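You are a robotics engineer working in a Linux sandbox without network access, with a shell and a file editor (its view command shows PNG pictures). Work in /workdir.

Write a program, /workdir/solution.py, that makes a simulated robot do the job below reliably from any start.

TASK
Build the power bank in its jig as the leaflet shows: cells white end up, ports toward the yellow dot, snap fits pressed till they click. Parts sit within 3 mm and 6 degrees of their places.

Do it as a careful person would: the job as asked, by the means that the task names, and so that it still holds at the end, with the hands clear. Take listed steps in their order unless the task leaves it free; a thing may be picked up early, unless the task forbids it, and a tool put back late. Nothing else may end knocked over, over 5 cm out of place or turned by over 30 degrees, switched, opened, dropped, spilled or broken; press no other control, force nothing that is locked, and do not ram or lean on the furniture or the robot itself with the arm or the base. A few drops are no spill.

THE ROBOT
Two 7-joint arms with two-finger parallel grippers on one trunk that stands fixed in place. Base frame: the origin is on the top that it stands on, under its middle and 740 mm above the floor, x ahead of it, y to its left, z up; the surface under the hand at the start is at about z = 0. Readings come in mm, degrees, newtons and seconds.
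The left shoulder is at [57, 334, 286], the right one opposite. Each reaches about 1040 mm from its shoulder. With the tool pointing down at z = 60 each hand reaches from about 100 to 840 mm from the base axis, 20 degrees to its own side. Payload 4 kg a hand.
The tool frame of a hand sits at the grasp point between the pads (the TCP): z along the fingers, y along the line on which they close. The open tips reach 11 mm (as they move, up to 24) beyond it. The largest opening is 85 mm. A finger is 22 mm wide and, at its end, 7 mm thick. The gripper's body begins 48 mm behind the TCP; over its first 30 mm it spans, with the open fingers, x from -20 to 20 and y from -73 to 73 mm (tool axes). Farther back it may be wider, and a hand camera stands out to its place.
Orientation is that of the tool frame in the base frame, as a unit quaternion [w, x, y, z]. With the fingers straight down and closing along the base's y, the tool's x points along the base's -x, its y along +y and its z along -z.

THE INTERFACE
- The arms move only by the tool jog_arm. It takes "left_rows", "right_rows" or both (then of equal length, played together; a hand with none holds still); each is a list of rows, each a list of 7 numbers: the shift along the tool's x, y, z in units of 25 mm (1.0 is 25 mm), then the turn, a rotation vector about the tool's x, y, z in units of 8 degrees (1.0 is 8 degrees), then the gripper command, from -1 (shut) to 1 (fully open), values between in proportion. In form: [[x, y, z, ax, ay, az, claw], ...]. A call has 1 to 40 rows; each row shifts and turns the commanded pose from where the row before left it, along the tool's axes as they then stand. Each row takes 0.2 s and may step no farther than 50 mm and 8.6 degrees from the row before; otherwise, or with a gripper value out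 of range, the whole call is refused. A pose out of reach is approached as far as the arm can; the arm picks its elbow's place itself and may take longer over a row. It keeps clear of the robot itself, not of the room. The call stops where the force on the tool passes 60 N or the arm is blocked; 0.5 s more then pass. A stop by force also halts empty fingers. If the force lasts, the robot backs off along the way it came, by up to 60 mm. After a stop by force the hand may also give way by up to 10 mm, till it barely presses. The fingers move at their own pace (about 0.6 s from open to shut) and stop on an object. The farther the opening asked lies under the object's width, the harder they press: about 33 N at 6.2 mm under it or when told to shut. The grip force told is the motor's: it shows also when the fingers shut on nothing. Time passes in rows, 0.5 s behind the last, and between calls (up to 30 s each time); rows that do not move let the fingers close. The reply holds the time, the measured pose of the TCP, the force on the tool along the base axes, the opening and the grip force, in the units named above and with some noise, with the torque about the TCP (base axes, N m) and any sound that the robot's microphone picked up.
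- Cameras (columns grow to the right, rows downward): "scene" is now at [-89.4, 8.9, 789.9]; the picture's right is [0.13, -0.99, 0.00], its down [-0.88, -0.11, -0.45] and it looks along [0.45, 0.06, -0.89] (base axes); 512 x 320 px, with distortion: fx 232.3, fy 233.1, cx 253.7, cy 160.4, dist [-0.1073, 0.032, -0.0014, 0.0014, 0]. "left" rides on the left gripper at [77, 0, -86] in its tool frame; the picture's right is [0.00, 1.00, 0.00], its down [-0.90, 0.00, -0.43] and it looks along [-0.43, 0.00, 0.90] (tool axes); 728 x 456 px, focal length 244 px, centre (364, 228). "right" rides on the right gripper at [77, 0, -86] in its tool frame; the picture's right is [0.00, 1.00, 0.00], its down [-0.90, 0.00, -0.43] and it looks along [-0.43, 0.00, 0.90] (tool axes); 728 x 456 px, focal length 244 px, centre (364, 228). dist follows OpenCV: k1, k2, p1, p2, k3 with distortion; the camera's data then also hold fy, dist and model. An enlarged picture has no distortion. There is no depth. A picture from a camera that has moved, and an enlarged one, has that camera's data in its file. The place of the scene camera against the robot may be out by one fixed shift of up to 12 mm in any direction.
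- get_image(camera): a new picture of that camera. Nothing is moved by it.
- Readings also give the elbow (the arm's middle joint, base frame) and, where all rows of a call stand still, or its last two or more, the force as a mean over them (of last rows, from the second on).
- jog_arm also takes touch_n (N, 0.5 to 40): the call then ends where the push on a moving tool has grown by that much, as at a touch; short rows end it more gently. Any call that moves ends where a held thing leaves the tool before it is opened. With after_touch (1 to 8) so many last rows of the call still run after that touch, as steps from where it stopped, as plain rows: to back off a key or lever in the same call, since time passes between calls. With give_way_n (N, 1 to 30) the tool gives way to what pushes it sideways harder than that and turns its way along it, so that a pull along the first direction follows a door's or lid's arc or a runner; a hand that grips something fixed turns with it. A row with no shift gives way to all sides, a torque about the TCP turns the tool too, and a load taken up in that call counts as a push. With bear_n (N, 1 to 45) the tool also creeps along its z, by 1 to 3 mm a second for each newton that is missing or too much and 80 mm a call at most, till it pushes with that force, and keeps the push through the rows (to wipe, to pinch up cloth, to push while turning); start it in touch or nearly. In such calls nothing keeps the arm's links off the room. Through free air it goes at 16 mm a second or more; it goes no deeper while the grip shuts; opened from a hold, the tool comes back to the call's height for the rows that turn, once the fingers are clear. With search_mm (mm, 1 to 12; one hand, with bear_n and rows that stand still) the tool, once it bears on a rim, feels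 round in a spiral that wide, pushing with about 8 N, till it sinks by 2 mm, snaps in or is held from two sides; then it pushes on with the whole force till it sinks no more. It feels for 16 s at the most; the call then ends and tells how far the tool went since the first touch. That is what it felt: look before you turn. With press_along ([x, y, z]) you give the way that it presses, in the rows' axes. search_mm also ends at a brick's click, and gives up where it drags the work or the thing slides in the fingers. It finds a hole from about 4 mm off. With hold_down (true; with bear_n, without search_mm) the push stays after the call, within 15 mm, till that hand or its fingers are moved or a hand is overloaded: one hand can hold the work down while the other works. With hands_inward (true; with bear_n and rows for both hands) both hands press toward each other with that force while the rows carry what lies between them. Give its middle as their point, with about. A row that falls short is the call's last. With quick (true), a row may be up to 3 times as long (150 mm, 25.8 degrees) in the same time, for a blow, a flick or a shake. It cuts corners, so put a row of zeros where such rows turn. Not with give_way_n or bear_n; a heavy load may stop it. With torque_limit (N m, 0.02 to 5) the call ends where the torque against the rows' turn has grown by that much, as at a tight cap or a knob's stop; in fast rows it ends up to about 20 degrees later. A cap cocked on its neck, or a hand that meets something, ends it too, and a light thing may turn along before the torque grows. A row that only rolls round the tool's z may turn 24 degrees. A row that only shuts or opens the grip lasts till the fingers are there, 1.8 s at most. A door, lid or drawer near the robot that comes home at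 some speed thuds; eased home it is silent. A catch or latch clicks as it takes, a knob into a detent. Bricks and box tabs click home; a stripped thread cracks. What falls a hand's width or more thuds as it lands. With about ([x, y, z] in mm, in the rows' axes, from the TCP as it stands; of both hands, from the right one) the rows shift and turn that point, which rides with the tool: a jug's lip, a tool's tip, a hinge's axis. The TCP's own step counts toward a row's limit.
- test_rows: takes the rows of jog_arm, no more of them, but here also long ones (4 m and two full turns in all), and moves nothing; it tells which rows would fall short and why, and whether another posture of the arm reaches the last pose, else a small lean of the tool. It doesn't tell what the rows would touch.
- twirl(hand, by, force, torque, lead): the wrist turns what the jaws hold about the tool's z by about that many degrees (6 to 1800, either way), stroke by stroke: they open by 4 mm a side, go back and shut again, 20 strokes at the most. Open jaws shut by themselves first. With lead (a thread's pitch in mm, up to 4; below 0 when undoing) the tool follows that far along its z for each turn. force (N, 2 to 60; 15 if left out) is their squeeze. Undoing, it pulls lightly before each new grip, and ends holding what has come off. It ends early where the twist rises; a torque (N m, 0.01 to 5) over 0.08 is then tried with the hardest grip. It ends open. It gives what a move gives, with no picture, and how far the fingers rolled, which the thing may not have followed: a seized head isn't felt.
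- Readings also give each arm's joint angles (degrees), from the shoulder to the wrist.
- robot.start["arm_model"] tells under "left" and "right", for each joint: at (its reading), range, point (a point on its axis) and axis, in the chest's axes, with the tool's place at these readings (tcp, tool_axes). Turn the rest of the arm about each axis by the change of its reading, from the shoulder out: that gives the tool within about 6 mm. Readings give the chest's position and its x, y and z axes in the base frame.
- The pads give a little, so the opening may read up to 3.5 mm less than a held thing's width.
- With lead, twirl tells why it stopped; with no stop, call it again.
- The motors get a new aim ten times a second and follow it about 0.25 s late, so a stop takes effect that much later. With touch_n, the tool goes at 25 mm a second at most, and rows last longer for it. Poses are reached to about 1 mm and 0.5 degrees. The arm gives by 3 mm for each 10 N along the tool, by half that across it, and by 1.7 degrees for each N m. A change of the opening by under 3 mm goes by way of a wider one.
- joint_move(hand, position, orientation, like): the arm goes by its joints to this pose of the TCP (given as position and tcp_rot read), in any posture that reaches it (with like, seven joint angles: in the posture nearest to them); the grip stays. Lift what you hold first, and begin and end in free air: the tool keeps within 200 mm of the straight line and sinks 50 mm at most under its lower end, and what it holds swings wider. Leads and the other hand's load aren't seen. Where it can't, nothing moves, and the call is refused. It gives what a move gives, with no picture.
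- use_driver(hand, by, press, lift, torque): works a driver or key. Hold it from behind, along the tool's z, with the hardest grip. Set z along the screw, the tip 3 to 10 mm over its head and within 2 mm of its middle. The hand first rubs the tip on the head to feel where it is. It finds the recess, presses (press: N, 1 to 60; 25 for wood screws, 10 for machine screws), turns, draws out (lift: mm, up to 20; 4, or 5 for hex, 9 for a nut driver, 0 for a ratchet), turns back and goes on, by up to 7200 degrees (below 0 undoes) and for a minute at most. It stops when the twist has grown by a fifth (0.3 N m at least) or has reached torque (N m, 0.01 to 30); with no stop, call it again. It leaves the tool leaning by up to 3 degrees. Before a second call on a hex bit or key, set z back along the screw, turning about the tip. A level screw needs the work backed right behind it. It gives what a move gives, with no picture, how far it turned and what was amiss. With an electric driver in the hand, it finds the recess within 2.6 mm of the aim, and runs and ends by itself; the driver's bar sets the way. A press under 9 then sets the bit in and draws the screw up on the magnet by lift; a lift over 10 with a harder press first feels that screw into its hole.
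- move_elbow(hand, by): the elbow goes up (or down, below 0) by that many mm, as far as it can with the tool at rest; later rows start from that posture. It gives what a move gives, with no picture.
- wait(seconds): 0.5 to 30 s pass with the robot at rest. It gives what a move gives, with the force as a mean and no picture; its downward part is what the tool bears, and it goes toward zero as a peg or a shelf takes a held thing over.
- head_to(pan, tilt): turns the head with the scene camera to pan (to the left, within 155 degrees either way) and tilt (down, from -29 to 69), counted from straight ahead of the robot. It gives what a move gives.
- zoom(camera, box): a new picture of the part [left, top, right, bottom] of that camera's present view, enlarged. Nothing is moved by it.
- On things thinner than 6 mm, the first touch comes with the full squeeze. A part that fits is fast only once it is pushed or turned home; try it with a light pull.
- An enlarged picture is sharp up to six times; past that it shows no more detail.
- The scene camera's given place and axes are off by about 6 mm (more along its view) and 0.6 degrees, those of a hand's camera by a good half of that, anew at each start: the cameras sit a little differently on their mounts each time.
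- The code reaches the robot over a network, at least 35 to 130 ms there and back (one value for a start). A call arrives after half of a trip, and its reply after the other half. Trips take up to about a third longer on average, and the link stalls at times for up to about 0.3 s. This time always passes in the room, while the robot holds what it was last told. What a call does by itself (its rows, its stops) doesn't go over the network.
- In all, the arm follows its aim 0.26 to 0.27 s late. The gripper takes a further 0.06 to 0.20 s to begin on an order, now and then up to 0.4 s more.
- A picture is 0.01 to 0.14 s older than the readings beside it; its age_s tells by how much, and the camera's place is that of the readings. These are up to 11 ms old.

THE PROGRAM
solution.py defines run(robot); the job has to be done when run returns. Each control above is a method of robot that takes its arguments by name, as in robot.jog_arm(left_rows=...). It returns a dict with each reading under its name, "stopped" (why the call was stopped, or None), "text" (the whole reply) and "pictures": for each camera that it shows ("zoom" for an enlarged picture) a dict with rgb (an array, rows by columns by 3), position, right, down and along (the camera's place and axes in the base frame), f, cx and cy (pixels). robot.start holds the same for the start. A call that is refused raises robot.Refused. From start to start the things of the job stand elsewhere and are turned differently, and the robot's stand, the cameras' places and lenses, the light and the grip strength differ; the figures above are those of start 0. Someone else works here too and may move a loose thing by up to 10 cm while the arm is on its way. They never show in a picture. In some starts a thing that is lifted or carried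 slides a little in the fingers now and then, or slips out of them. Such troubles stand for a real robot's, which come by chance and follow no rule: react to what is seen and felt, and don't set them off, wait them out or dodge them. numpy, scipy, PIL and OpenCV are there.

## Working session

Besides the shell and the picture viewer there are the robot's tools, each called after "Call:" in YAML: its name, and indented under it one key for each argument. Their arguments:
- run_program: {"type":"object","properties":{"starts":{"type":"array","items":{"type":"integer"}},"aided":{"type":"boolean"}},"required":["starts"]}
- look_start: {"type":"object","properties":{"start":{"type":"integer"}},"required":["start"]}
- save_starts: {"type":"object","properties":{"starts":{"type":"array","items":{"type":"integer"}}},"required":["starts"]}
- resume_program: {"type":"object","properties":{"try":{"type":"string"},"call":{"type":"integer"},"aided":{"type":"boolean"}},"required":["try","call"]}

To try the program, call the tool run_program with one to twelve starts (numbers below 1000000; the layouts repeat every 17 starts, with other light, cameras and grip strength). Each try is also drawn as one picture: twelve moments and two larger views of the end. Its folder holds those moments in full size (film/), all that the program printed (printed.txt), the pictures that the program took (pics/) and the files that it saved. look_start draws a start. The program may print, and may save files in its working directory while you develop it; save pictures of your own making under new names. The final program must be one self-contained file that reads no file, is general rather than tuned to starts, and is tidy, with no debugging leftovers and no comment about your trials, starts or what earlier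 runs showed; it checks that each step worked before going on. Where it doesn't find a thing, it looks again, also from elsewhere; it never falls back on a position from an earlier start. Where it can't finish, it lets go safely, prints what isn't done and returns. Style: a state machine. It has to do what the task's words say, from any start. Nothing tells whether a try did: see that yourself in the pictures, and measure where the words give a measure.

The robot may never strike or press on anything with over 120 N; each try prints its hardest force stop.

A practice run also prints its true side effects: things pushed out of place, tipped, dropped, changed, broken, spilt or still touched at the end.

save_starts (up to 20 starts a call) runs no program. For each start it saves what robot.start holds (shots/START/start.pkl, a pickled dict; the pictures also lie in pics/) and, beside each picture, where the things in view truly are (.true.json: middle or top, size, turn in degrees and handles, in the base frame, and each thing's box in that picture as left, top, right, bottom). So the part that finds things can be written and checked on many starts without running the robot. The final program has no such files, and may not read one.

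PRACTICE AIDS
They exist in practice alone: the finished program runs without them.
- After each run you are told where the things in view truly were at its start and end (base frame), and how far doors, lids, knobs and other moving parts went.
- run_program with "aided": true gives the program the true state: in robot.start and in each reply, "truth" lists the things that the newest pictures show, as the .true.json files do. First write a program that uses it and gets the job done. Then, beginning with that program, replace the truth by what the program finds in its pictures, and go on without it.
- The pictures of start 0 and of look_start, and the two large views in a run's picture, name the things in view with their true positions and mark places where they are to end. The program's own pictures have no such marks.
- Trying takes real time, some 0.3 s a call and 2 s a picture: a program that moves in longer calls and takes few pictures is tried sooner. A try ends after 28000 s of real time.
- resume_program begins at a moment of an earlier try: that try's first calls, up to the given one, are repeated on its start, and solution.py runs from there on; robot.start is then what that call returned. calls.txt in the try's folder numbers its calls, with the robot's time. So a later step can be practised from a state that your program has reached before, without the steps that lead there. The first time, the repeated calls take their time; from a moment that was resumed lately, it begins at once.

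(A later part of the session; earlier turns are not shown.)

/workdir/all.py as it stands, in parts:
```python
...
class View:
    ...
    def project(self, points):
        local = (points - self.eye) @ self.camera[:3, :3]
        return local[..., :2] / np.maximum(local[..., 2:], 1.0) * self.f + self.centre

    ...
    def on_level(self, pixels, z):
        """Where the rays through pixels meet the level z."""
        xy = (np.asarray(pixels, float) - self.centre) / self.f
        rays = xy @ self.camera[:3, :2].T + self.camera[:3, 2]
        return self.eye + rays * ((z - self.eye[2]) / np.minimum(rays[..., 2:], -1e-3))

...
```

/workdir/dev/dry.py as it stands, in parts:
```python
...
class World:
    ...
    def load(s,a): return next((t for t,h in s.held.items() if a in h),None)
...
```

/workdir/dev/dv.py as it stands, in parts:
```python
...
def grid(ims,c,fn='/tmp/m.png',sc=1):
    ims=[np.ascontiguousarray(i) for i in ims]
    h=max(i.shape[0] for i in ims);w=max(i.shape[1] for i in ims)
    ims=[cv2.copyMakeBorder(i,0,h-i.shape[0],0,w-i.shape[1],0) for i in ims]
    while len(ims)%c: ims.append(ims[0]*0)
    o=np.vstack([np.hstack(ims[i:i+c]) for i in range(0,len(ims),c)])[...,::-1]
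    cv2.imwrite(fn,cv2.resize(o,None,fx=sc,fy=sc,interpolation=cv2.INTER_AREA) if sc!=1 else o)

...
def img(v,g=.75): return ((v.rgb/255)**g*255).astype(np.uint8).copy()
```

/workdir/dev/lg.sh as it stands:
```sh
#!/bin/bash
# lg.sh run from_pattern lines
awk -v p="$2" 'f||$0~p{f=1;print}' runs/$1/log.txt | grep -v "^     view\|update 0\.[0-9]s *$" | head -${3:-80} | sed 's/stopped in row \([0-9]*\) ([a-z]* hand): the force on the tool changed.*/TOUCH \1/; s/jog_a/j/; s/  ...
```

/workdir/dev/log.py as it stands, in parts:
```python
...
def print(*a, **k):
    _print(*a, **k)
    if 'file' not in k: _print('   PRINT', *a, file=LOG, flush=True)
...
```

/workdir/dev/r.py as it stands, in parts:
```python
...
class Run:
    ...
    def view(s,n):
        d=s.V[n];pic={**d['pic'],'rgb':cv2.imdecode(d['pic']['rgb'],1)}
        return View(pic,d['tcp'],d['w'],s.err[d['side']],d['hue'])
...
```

View /workdir/runs/039_start157/film.png

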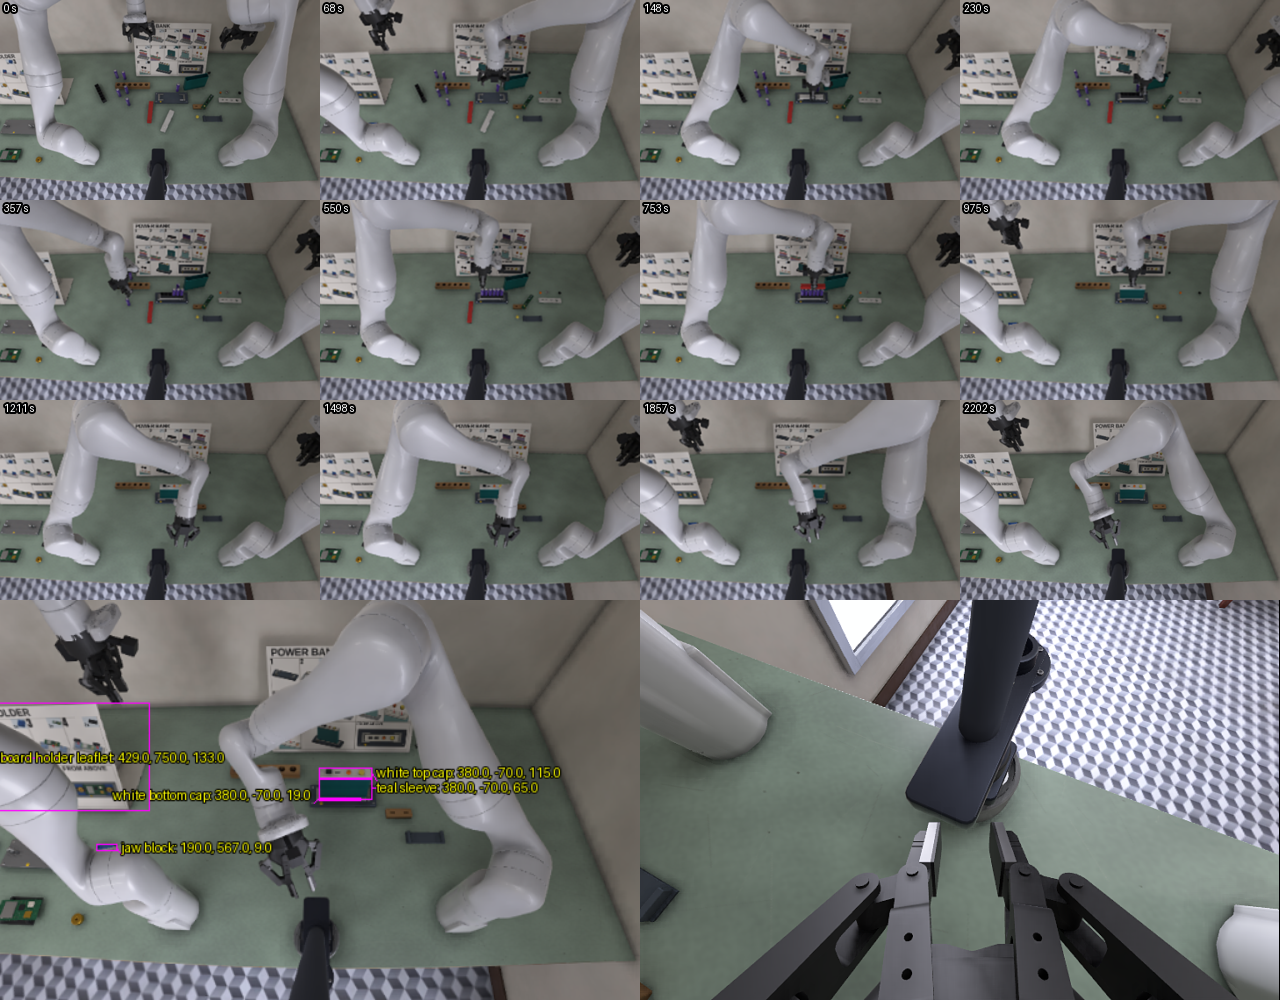

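```bash
cd /workdir; ls runs/039_start157/pics | sed -n '130,150p' | tr '\n' ' '; cat dev/r.py | head -40; cat dev/dv.py | head -60; grep -n "refused" -B8 -A6 runs/039_start156/log.txt | sed 's/jog_a/j/; s/  */ /g; s/ real=.*//' | cut -c1-170 | head -60
```

```text
469_zoom.png 483_zoom.json 483_zoom.png 497_zoom.json 497_zoom.png 501_zoom.json 501_zoom.png 514_zoom.json 514_zoom.png 529_zoom.json 529_zoom.png 532_zoom.json 532_zoom.png 547_zoom.json 547_zoom.png 561_zoom.json 561_zoom.png 564_zoom.json 564_zoom.png 578_zoom.json 578_zoom.png from dv import *
K={k.name:k for k in LEAFLET_STEPS+FIXTURES+(JIG,LEAFLET,PILLAR)}
class Run:
    def __init__(s,name):
        f=glob.glob('/workdir/runs/*%s*/data.pkl'%name)[-1];s.V,s.C=pickle.load(open(f,'rb'))[:2]
        s.err={d['side']:d['err'] for d in s.V}
    def view(s,n):
        d=s.V[n];pic={**d['pic'],'rgb':cv2.imdecode(d['pic']['rgb'],1)}
        return View(pic,d['tcp'],d['w'],s.err[d['side']],d['hue'])
def things(l): return [Thing(K[n],T,sc,ex) for n,T,sc,ex in l]
class Fake:
    class Refused(Exception): pass
    n=0
    def test_rows(s,**k): Fake.n+=1;return {'text':'every row is in reach'}
def builder(R,case,layout):
    th=things(R.C[case][2]);V=[R.view(n) for n,d in enumerate(R.V) if d['state']=='survey' and d['tcp'][2]>350 and d['call']]
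    up=Bench.update;Bench.update=lambda *a:None;B=Bench(th[0],V);Bench.update=up
    rest=th[5:];B.built=[t for t in rest if t.score==1.0 and not t.examined];B.loose=[t for t in rest if t not in B.built]
    f=Fake();f.start=pickle.load(open(f'/workdir/shots/{layout}/start.pkl','rb'));b=Builder(f);b.bench=B;b.planner=Planner(B,b.arms);b.steps=b.steps[len(B.built):]
    for a in b.arms: put(a,b.planner.stations[a])
    return b
def put(a,T,q=None):
    a.aim=T;a.readings[a.side+'_joint angles']=a.posture(T) if q is None else q
    x,y,z,w=Rotation.from_matrix(T[:3,:3]).as_quat();a.readings[a.side+'_position']=T[:3,3];a.readings[a.side+'_tcp_rot']=[w,x,y,z]
def dls(a,q,goal,step=8):
    """min-norm prediction of a jog"""
    start=a.tool_at(q);n=int(max(gap(start,goal)[0]/step,1))+1;q=q.astype(float).copy()
    for k in range(1,n+1):
        T=blend(start,goal,k/n)
        for it in range(2):
            F=a.tool_at(q);err=lambda A,B:np.r_[B[:3,3]-A[:3,3],A[:3,:3]@rotvec(inv(A)@B)*5]
            J=np.array([err(F,a.tool_at(q+.1*e))*10 for e in np.eye(7)]).T
            q+=J.T@np.linalg.solve(J@J.T+1e-3*np.eye(6),err(F,T))
    return q
import sys,glob,pickle,os
sys.path.insert(0,'/workdir/dev')
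exec(compile(''.join(open(f).read() for f in sorted(glob.glob('/workdir/src/[a-y]_*.py'))),'/workdir/all.py','exec'))
open('/workdir/all.py','w').write(''.join(open(f).read() for f in sorted(glob.glob('/workdir/src/[a-y]_*.py'))))
np.set_printoptions(precision=2,suppress=True,linewidth=170)
PAL=np.array([(110,150,110),(70,100,70),(255,255,255),(170,170,170),(0,0,0),(70,90,200),(160,0,220),(230,0,0),(0,200,200),(0,100,0),(255,255,0),(255,140,0),(140,90,40)],np.uint8)
def grid(ims,c,fn='/tmp/m.png',sc=1):
    ims=[np.ascontiguousarray(i) for i in ims]
    h=max(i.shape[0] for i in ims);w=max(i.shape[1] for i in ims)
    ims=[cv2.copyMakeBorder(i,0,h-i.shape[0],0,w-i.shape[1],0) for i in ims]
    while len(ims)%c: ims.append(ims[0]*0)
    o=np.vstack([np.hstack(ims[i:i+c]) for i in range(0,len(ims),c)])[...,::-1]
    cv2.imwrite(fn,cv2.resize(o,None,fx=sc,fy=sc,interpolation=cv2.INTER_AREA) if sc!=1 else o)

def draw(im,kind,T,v,col=(255,0,0),cover=()):
    P,D=visible_edges(kind,T,v,cover)
    for u,w in v.project(apply(T,P)): cv2.circle(im,(int((u-.5)*8),int((w-.5)*8)),6,col,-1,cv2.LINE_AA,3)
    return im
def img(v,g=.75): return ((v.rgb/255)**g*255).astype(np.uint8).copy()
772- #575 797.6 r j n=2 [388.9 -2.4 32.1] w 27.7 F [-0.4 0.3 -0.1] 
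773- #576 798.4 r joint n=0 [388.1 -1.3 32.4] w 27.7 F [-0.8 -0.4 -0.5] ('Q', [10, 55, -8, 106, -61, 51, 154])
774- #577 799.8 r j n=4 {'touch_n': 5} [383.3 6.4 24.7] w 27.7 F [0.9 0. 0.4] 
775- #578 801.2 r j n=2 [383.7 6.4 24.8] w 16.1 F [ 0. -0.1 0.2] 
776- #579 802.5 r j n=3 {'touch_n': 8} [384.8 6.3 39.4] w 16.1 F [1.1 0. 0.8] 
777-CARRY dust stopper@1 t=802
778-DETOUR dust stopper@1 t=802
779- #580 804.6 r j n=1 [383.5 5.4 64.1] w 16.1 F [ 0.2 0. -0.8] 
780: REFUSED joint_move right at [383.5 5.4 64.1] [11.0, 51.0, -7.0, 107.0, -60.0, 52.0, 150.0] {'position': [450.04, -67.39, 60.9], 'orientation': [-0.17, 0.81, -0.47, -
781: PRINT DETOUR: joint_move was refused: it found no way there; nothing moved
782- #581 806.1 r j n=4 {'touch_n': 8} [383.3 5.9 83.1] w 16.1 F [ 0.3 0.3 -0.3] 
783-CARRY dust stopper@1 t=806
784-DETOUR dust stopper@1 t=806
785- #582 808.7 r j n=1 [383.2 5.9 82.9] w 16.1 F [ 0.2 -0.2 0.1] 
786: REFUSED joint_move right at [383.2 5.9 82.9] [11.0, 48.0, -7.0, 107.0, -59.0, 54.0, 148.0] {'position': [450.04, -92.39, 60.93], 'orientation': [-0.17, 0.81, -0.47, 
787: PRINT DETOUR: joint_move was refused: it found no way there; nothing moved
788- #583 810.4 r j n=5 {'touch_n': 8} [383.9 6.8 103.4] w 16.1 F [-0.4 0.5 0.8] 
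789-CARRY dust stopper@1 t=810
790-DETOUR dust stopper@1 t=810
791- #584 813.3 r j n=1 [383.8 6.8 103.2] w 16.1 F [-0.5 -0.4 -0.1] 
792- #585 814.8 r joint n=0 [334.9 -5.7 103.6] w 16.1 F [-0.3 0.1 0.1] ('Q', [19, 43, -3, 106, -47, 59, 131])
793- #586 815.9 r joint n=0 [313.8 -15.8 67. ] w 16.1 F [ 0.4 -2. -0.6] ('Q', [24, 46, 1, 107, -46, 59, 130])
```

```bash
cd /workdir; for s in 149 150 151 153 156 158 159 160; do echo == $s; dev/lg.sh 039_start$s "^INSERT top cap" 17 120 | grep -v "joint"; done
```

```text
== 149
INSERT top cap@5 t=786
 #536 787.4 r j n=1 [380.4 159.4 154.6] w 27.5 F [-0.1 -0.6 -0.6] 
 #538 789.5 r j n=3 {'t': 4} [379.6 159.4 142.5] w 27.5 F [-0.6 0.8 0.1] 
 #539 791.5 r j n=8 {'t': 3} [379.8 159.6 137.1] w 27.5 F [0.4 0.1 0.8] TOUCH 7
 #540 792.9 r j n=2 [379.8 159.6 137.1] w 37.2 F [0.1 0.1 0.2] 
 #541 793.8 r j n=1 [379.9 158.8 149.2] w 37.2 F [0.7 0. 0. ] 
PRESS top cap@5 t=794
 #542 795.2 r j n=2 [380. 158.8 149.2] w 0.0 F [-0.5 0. 0.2] 
 #543 796.0 r j n=1 [380. 136.5 148.5] w 0.0 F [-0.4 -0.4 1. ] 
 #544 799.1 r j n=16 {'t': 2} [379.6 135.8 143.5] w 0.0 F [-0.5 0.3 0.3] TOUCH 13
 #545 801.0 r j n=6 {'bear_n': 20} [379.9 135.9 142.2] w 0.0 F [ 0.2 -0.7 18.4] HEARD snap 
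 press home z 141.90 ['snap']
ADVANCE top cap@5 t=802
CHOOSE torch lens@4 t=802
 #547 803.5 r j n=1 [380.5 135.6 155.5] w 27.9 F [0.2 0.8 0.1] 
== 150
INSERT top cap@5 t=631
 #441 632.6 r j n=1 [ 380. -120.5 153.3] w 27.5 F [ 0.5 0. -0.9] 
 #442 633.8 r j n=3 {'t': 4} [ 380. -120.7 140.9] w 27.5 F [-1.2 0. -0.6] 
 #443 635.6 r j n=8 {'t': 3} [ 380.2 -120.7 136.8] w 27.5 F [0.3 0.4 1.2] TOUCH 6
 #444 637.0 r j n=2 [ 380.2 -120.7 136.8] w 37.0 F [ 0.2 0.3 -0.1] 
 #445 637.7 r j n=1 [ 379.3 -120.8 148.2] w 37.0 F [-0.4 -1. -0.3] 
PRESS top cap@5 t=638
 #446 639.1 r j n=2 [ 379.4 -120.8 148.2] w 0.2 F [-1. 0.5 0.4] 
 #447 639.9 r j n=1 [ 379.9 -114.2 148.7] w 0.2 F [0.8 0.2 0. ] 
 #448 642.4 r j n=16 {'t': 2} [ 380.4 -114. 143.3] w 0.2 F [ 0.5 -1.2 0. ] TOUCH 10
 #449 644.2 r j n=6 {'bear_n': 20} [ 380.8 -113.4 142.1] w 0.2 F [-0.4 0. 20.7] HEARD snap 
 press home z 141.90 ['snap']
ADVANCE top cap@5 t=645
CHOOSE torch lens@4 t=645
 #451 646.7 r j n=1 [ 381.2 -113.1 155.7] w 28.0 F [-0.2 0.3 0.8] 
== 151
INSERT top cap@5 t=786
 #525 788.0 r j n=1 [380.5 -1. 154.1] w 27.5 F [-0.9 -0.1 -0.6] 
 #526 789.3 r j n=3 {'t': 4} [380.4 -0.4 141.3] w 27.5 F [0.3 1. 0.2] 
 #527 791.3 r j n=8 {'t': 3} [380.9 -0.5 136.9] w 27.5 F [0.1 0. 2.3] TOUCH 7
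 #528 792.8 r j n=2 [380.5 -0.7 136.6] w 37.2 F [ 0.8 -1.1 -0.4] 
 #529 793.7 r j n=1 [381. -0. 149.7] w 37.2 F [-0.4 1.1 -0.7] 
PRESS top cap@5 t=794
 #530 795.2 r j n=2 [381. -0. 149.5] w 0.0 F [-0.1 0.6 0.3] 
 #531 796.2 r j n=2 [380.4 35.8 148.6] w 0.0 F [-0.6 -0.8 0. ] 
 #532 798.8 r j n=16 {'t': 2} [380. 35.9 143.4] w 0.0 F [-0.4 0.3 0.4] TOUCH 9
 #533 800.7 r j n=6 {'bear_n': 20} [380. 36.4 142.2] w 0.0 F [ 0.1 0.7 17.9] HEARD snap 
 press home z 141.90 ['snap']
ADVANCE top cap@5 t=802
CHOOSE torch lens@4 t=802
 #535 803.2 r j n=1 [380.4 35.9 155.7] w 28.2 F [-0.3 -0.9 1.2] 
== 153
INSERT top cap@5 t=640
 #451 641.7 l j n=1 [380.3 30.1 153.9] w 27.6 F [-0.5 0.1 -0.2] 
 #452 642.9 l j n=3 {'t': 4} [379.1 30.2 141.8] w 27.6 F [1.1 0.8 0.3] 
 #454 645.5 l j n=8 {'t': 3} [380.4 30.2 137.2] w 27.6 F [ 0.2 -0.2 0.2] TOUCH 6
 #455 646.7 l j n=2 [380.9 29.9 137.2] w 37.0 F [-0.1 0. -0.6] 
 #456 647.5 l j n=1 [380.9 29.9 147.5] w 37.0 F [-0.2 0.4 0.2] 
PRESS top cap@5 t=648
 #457 648.9 l j n=2 [380.8 29.9 147.3] w 0.0 F [-1. 0.7 -0.5] 
 #458 649.7 l j n=1 [380.4 36.5 147.9] w 0.0 F [ 0.6 -0.6 0. ] 
 #459 652.0 l j n=16 {'t': 2} [380.1 36. 143.5] w 0.0 F [-1.2 -0.6 1. ] TOUCH 9
 #460 653.8 l j n=6 {'bear_n': 20} [379.8 35.9 142. ] w 0.0 F [-0.7 0.4 18.3] HEARD snap 
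 press home z 141.90 ['snap']
ADVANCE top cap@5 t=655
CHOOSE torch lens@4 t=655
 #462 655.9 l j n=1 [380.3 36.1 157.7] w 0.0 F [-0.9 -0.6 0. ] 
== 156
INSERT top cap@5 t=666
 #461 667.0 r j n=1 [380. 99.4 153.6] w 27.9 F [ 0.5 -0.1 0.1] 
 #463 669.1 r j n=3 {'t': 4} [380.3 99.8 141.8] w 27.9 F [-0.4 -0.6 -0.4] 
 #464 671.0 r j n=8 {'t': 3} [380.1 99.8 137.3] w 27.9 F [-0.7 0. 0.9] TOUCH 6
 #465 672.1 r j n=2 [380.1 99.8 137.2] w 37.5 F [ 0.2 -0.2 -0.8] 
 #466 673.0 r j n=1 [380.6 100.6 147.8] w 37.5 F [-1.1 0.3 -0.3] 
PRESS top cap@5 t=673
 #467 674.4 r j n=2 [380.5 100.7 147.7] w 0.0 F [0.6 0.4 0.9] 
 #468 675.4 r j n=2 [381.2 136.9 147.9] w 0.0 F [ 0. 0.5 -0.2] 
 #470 679.1 r j n=16 {'t': 2} [380.6 135.9 143.5] w 0.0 F [-0.8 -0.1 0.6] HEARD snap TOUCH 12
 #471 681.0 r j n=6 {'bear_n': 12} [380.4 135.8 143.4] w 0.0 F [-0.3 0.2 11.8] 
 press home z 143.50 ['snap']
ADVANCE top cap@5 t=682
CHOOSE torch lens@4 t=682
== 158
INSERT top cap@5 t=1086
 #724 1087.2 r j n=1 [380. 58.9 152.6] w 27.8 F [ 0.1 0.1 -0.4] 
 #725 1088.4 r j n=3 {'t': 4} [379.9 58.9 140.1] w 27.8 F [1.3 0.3 0.2] 
 #726 1090.6 r j n=8 {'t': 3} [380. 60. 136.] w 27.8 F [-1. -0.5 0.2] TOUCH 7
 #727 1091.8 r j n=2 [379.9 60. 135.9] w 37.1 F [ 0.5 -0.1 -0.1] 
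 #728 1092.6 r j n=1 [379.8 59.5 148.3] w 37.8 F [-0.5 0.2 0. ] 
PRESS top cap@5 t=1093
 #729 1094.0 r j n=2 [379.7 59.5 148. ] w 0.0 F [-0.5 0.3 0.7] 
 #730 1094.9 r j n=1 [380.2 36.2 147.4] w 0.0 F [-0.5 -1.1 0.1] 
 #731 1097.3 r j n=16 {'t': 2} [380.5 36.5 143.3] w 0.0 F [0.1 0.1 0.9] HEARD snap TOUCH 9
 #732 1099.1 r j n=6 {'bear_n': 12} [380.5 36.8 143.2] w 0.0 F [-0.4 -0.7 12. ] 
 press home z 143.30 ['snap']
ADVANCE top cap@5 t=1100
CHOOSE torch lens@4 t=1100
 #734 1102.0 r j n=1 [380.2 36.5 157.3] w 28.0 F [ 0.4 -0.3 -0.3] 
== 159
INSERT top cap@5 t=688
 #466 689.6 r j n=1 [380.1 -39.6 155.2] w 27.7 F [0.7 0.7 0. ] 
 #467 690.8 r j n=3 {'t': 4} [379.7 -39.1 143.6] w 27.7 F [-0.4 0.3 -0.2] 
 #468 692.6 r j n=9 {'t': 3} [380.1 -38.7 138.6] w 27.7 F [1.2 0.2 1.5] TOUCH 7
 #469 693.8 r j n=2 [380.1 -38.7 138.5] w 37.1 F [-0.6 -0.1 -0.4] HEARD snap 
 #470 694.6 r j n=1 [380.9 -39.2 148.5] w 37.1 F [-0.8 1.1 -0.5] 
PRESS top cap@5 t=695
 #471 696.0 r j n=2 [380.7 -39.3 148. ] w 0.1 F [ 0.3 -0.5 0.7] 
 #472 697.0 r j n=2 [379.9 -65.2 147.9] w 0.1 F [ 0.2 -0.1 -0.1] 
 #473 699.3 r j n=16 {'t': 2} [379.8 -64.2 143.3] w 0.1 F [ 0.6 -0.9 1.1] TOUCH 9
 #474 701.1 r j n=6 {'bear_n': 12} [379.9 -64.1 143.2] w 0.1 F [-1. -0.7 13.5] 
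 press home z 143.30 ['snap']
ADVANCE top cap@5 t=702
CHOOSE torch lens@4 t=702
 #476 703.0 r j n=1 [379.8 -63.2 158. ] w 28.1 F [ 0.4 -0.4 0.4] 
== 160
INSERT top cap@5 t=727
 #463 728.9 r j n=1 [379.7 -70.6 153.8] w 28.0 F [ 0. -0.4 -0.1] 
 #464 730.1 r j n=3 {'t': 4} [379.6 -69.7 142.3] w 28.0 F [ 1. 0.4 -0.3] 
 #465 732.0 r j n=8 {'t': 3} [380.2 -69.4 137.2] w 28.0 F [-0.6 -0.7 0.4] TOUCH 6
 #466 733.2 r j n=2 [380.2 -69.5 137.1] w 37.1 F [-0.2 1. -0.3] HEARD snap 
 #467 734.1 r j n=1 [379.9 -68.7 148. ] w 37.1 F [ 0.1 -0.5 0.7] 
PRESS top cap@5 t=734
 #468 735.6 r j n=2 [378.9 -68.5 148.3] w 0.0 F [0. 0.3 0.6] 
 #469 736.4 r j n=1 [379.2 -62.8 148.3] w 0.0 F [ 1. -0.3 0.1] 
 #471 739.8 r j n=16 {'t': 2} [380.3 -63.8 143.4] w 0.0 F [-0.1 -0.2 0.8] TOUCH 9
 #472 741.7 r j n=6 {'bear_n': 12} [380.4 -63.6 143.3] w 0.0 F [-0.5 -1.3 11.7] 
 press home z 143.40 ['snap']
ADVANCE top cap@5 t=743
CHOOSE torch lens@4 t=743
 #474 744.4 r j n=1 [380.2 -64. 157.3] w 28.1 F [ 0.6 0. -0.8] 
```

```bash
cd /workdir/dev; cat > x.py <<'E'
from r import *
R=Run('039_start157')
c=R.C[33];print(c[1])
ims=[]
for n in [c[1][0]-1]+list(c[1])+[c[1][-1]+1]:
    v=R.view(n);im=img(v)
    for x in range(-60,101,20):
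        for y in range(-80,81,20):
            p=v.project(np.array([x,y,0.]));cv2.circle(im,tuple(p.astype(int)),2,(255,0,0) if x==0 or y==0 else (255,255,0),-1)
    ims.append(im)
grid(ims,2)
E
timeout 100 python3 x.py
```

```text
[46, 47]
```

View /tmp/m.png

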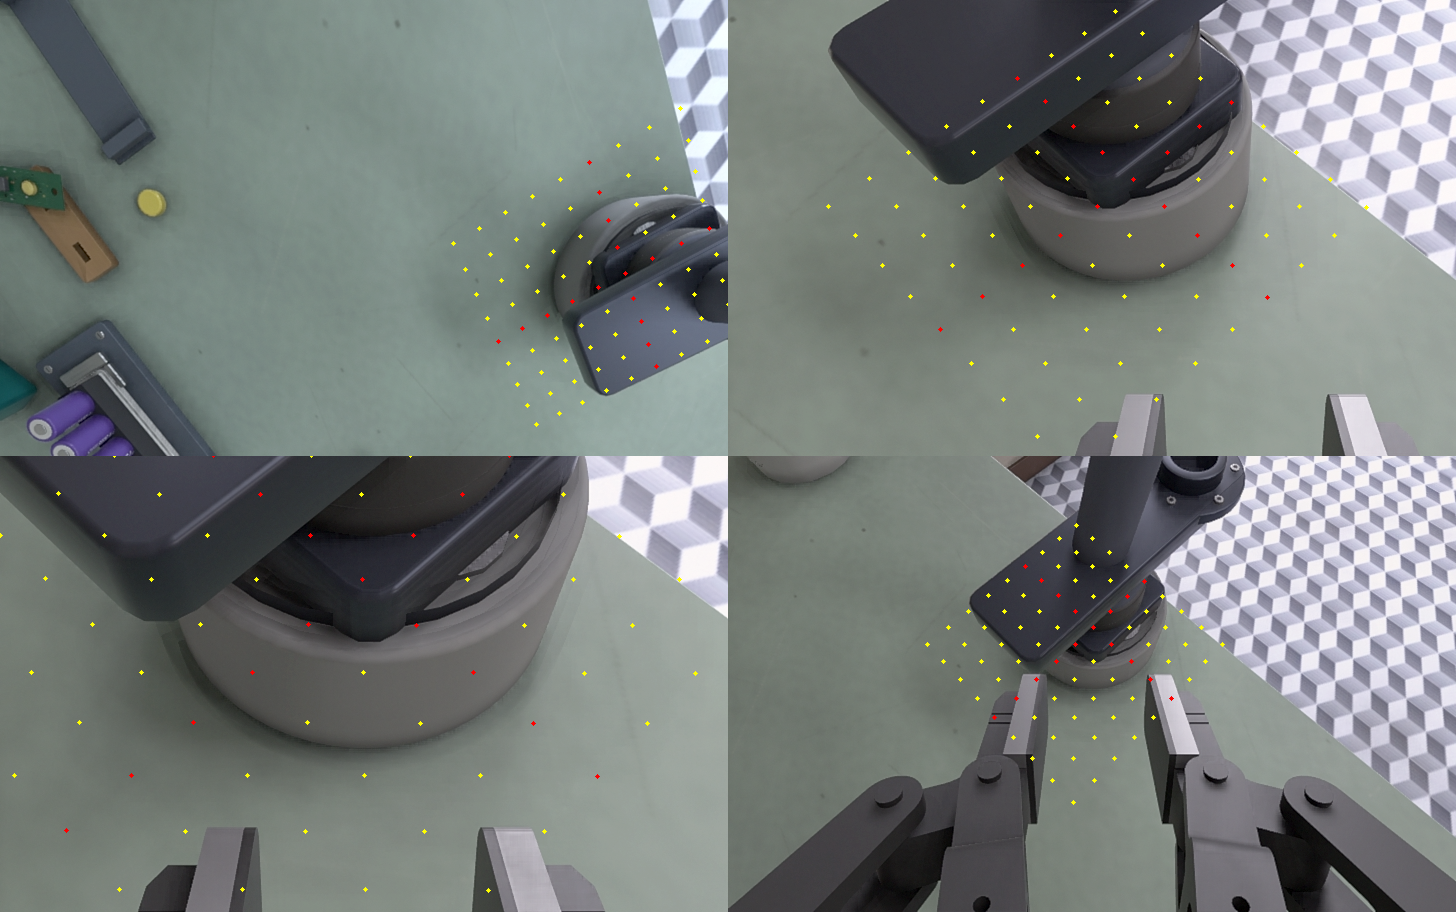

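```bash
cd /workdir/dev; cat > x.py <<'E'
from r import *
R=Run('039_start157')
V=[R.view(n) for n in (45,46,47,48)]
def tri(obs):
    A=np.zeros((3,3));b=np.zeros(3)
    for k,p in obs:
        v=V[k];d=v.on_level(np.array(p,float),0)-v.eye;d/=np.linalg.norm(d);M=np.eye(3)-np.outer(d,d);A+=M;b+=M@v.eye
    return np.linalg.solve(A,b)
print(tri([(0,(575,318)),(1,(102,45)),(3,(241,144))]))
print(tri([(0,(605,395)),(1,(220,151)),(2,(152,100)),(3,(302,206))]))
print(tri([(1,(228,184)),(2,(160,165))]))
E
timeout 100 python3 x.py; cd ..; python3 - <<'E'
import pickle,glob
for f in sorted(glob.glob('/workdir/shots/*/start.pkl'))[:17]:
    s=pickle.load(open(f,'rb'));print(s['chest position'],s['head pan, tilt'],end='; ')
E
grep -h "+ \(dust\|torch\|cell\|black\|top\|bottom\)" runs/03[4-9]*/log.txt | sed 's/  */ /g; s/\[ /[/' | awk -F'[][]' '{split($2,a," "); if (a[1]<100) print}' | cut -c1-120 | head -60
```

```text
[ 70.99 -25.76 104.31]
[ 70.05  24.51 104.16]
[71.46 25.2  91.45]
[-0.1, 0.1, 285.8] [7.2, 63.1]; [0.0, 0.0, 285.9] [-4.1, 62.7]; [0.1, 0.3, 285.8] [-19.4, 58.3]; [-0.1, -0.1, 285.7] [-23.7, 61.7]; [0.0, -0.1, 285.9] [5.0, 65.6]; [0.0, -0.1, 285.8] [11.8, 60.9]; [-0.1, -0.0, 285.8] [-23.5, 55.7]; [-0.2, -0.1, 285.9] [7.9, 61.0]; [-0.0, -0.0, 285.7] [-0.4, 64.2]; [-0.1, -0.1, 285.6] [-2.1, 68.8]; [-0.1, -0.1, 285.9] [10.0, 60.9]; [-0.1, -0.1, 285.7] [5.9, 62.2]; [-0.2, 0.1, 285.7] [-2.5, 63.0]; [-0.1, 0.1, 285.8] [-9.5, 60.2]; [-0.0, 0.1, 285.9] [-12.3, 62.0]; [0.1, -0.1, 285.9] [-3.3, 68.7]; [-0.1, 0.2, 285.8] [7.7, 66.5];  + bottom cap [99.6 53.6 7. ] yaw 109.5 tilt 0.0 lvl 0.0 s 0.80
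 + dust stopper [47.7 9.4 7. ] yaw 88.0 tilt 0.0 lvl 0.0 s 0.55 
 + dust stopper [6.6 -72. 7. ] yaw 88.0 tilt 0.0 lvl 0.0 s 0.75 
 + torch reflector [63.8 -89.2 7.4] yaw 64.0 tilt 90.0 lvl 0.0 s 0.62
 + torch reflector [65.3 -86. 7.4] yaw 20.0 tilt 90.0 lvl 0.0 s 0.65 
 + bottom cap [98.1 52.5 7. ] yaw 109.5 tilt 0.0 lvl 0.0 s 0.80
 + dust stopper [31.5 40.7 7. ] yaw 116.0 tilt 0.0 lvl 0.0 s 0.66 
 + torch reflector [86.6 247.6 5.5] yaw 0.0 tilt 0.0 lvl 0.0 s 0.57 
 + dust stopper [45.8 44.5 7. ] yaw 100.0 tilt 0.0 lvl 0.0 s 0.78 
 + dust stopper [14.2 67.8 7. ] yaw 72.0 tilt 0.0 lvl 0.0 s 0.77 
 + torch reflector [64.3 -89. 7.4] yaw 132.0 tilt 90.0 lvl 0.0 s 0.59
 + dust stopper [7.1 -73. 7. ] yaw 92.0 tilt 0.0 lvl 0.0 s 0.70 
 + bottom cap [99.6 52.3 7. ] yaw 109.5 tilt 0.0 lvl 0.0 s 0.92
 + dust stopper [46.2 42.6 7. ] yaw 92.0 tilt 0.0 lvl 0.0 s 0.80 
 + torch reflector [63.2 -89.6 7.4] yaw 136.0 tilt 90.0 lvl 0.0 s 0.59
 + bottom cap [-36.6 -247.7 7. ] yaw 66.0 tilt 0.0 lvl 0.0 s 0.70
 + cell [40.8 38.5 33. ] yaw 0.0 tilt 180.0 lvl 0.0 s 0.50 
 + dust stopper [52.7 -54.8 7. ] yaw 96.0 tilt 0.0 lvl 0.0 s 0.80 
 + cell [46. -45.8 9.1] yaw -91.5 tilt 90.0 lvl 0.0 s 0.54 
 + dust stopper [19.8 56.6 7. ] yaw 124.0 tilt 0.0 lvl 0.0 s 0.58 
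 + dust stopper [17.4 87.2 7. ] yaw 88.0 tilt 0.0 lvl 0.0 s 0.73 
 + dust stopper [19.6 64.2 7. ] yaw 96.0 tilt 0.0 lvl 0.0 s 0.80 
 + dust stopper [40.3 -42.4 7. ] yaw 84.0 tilt 0.0 lvl 0.0 s 0.64 
```

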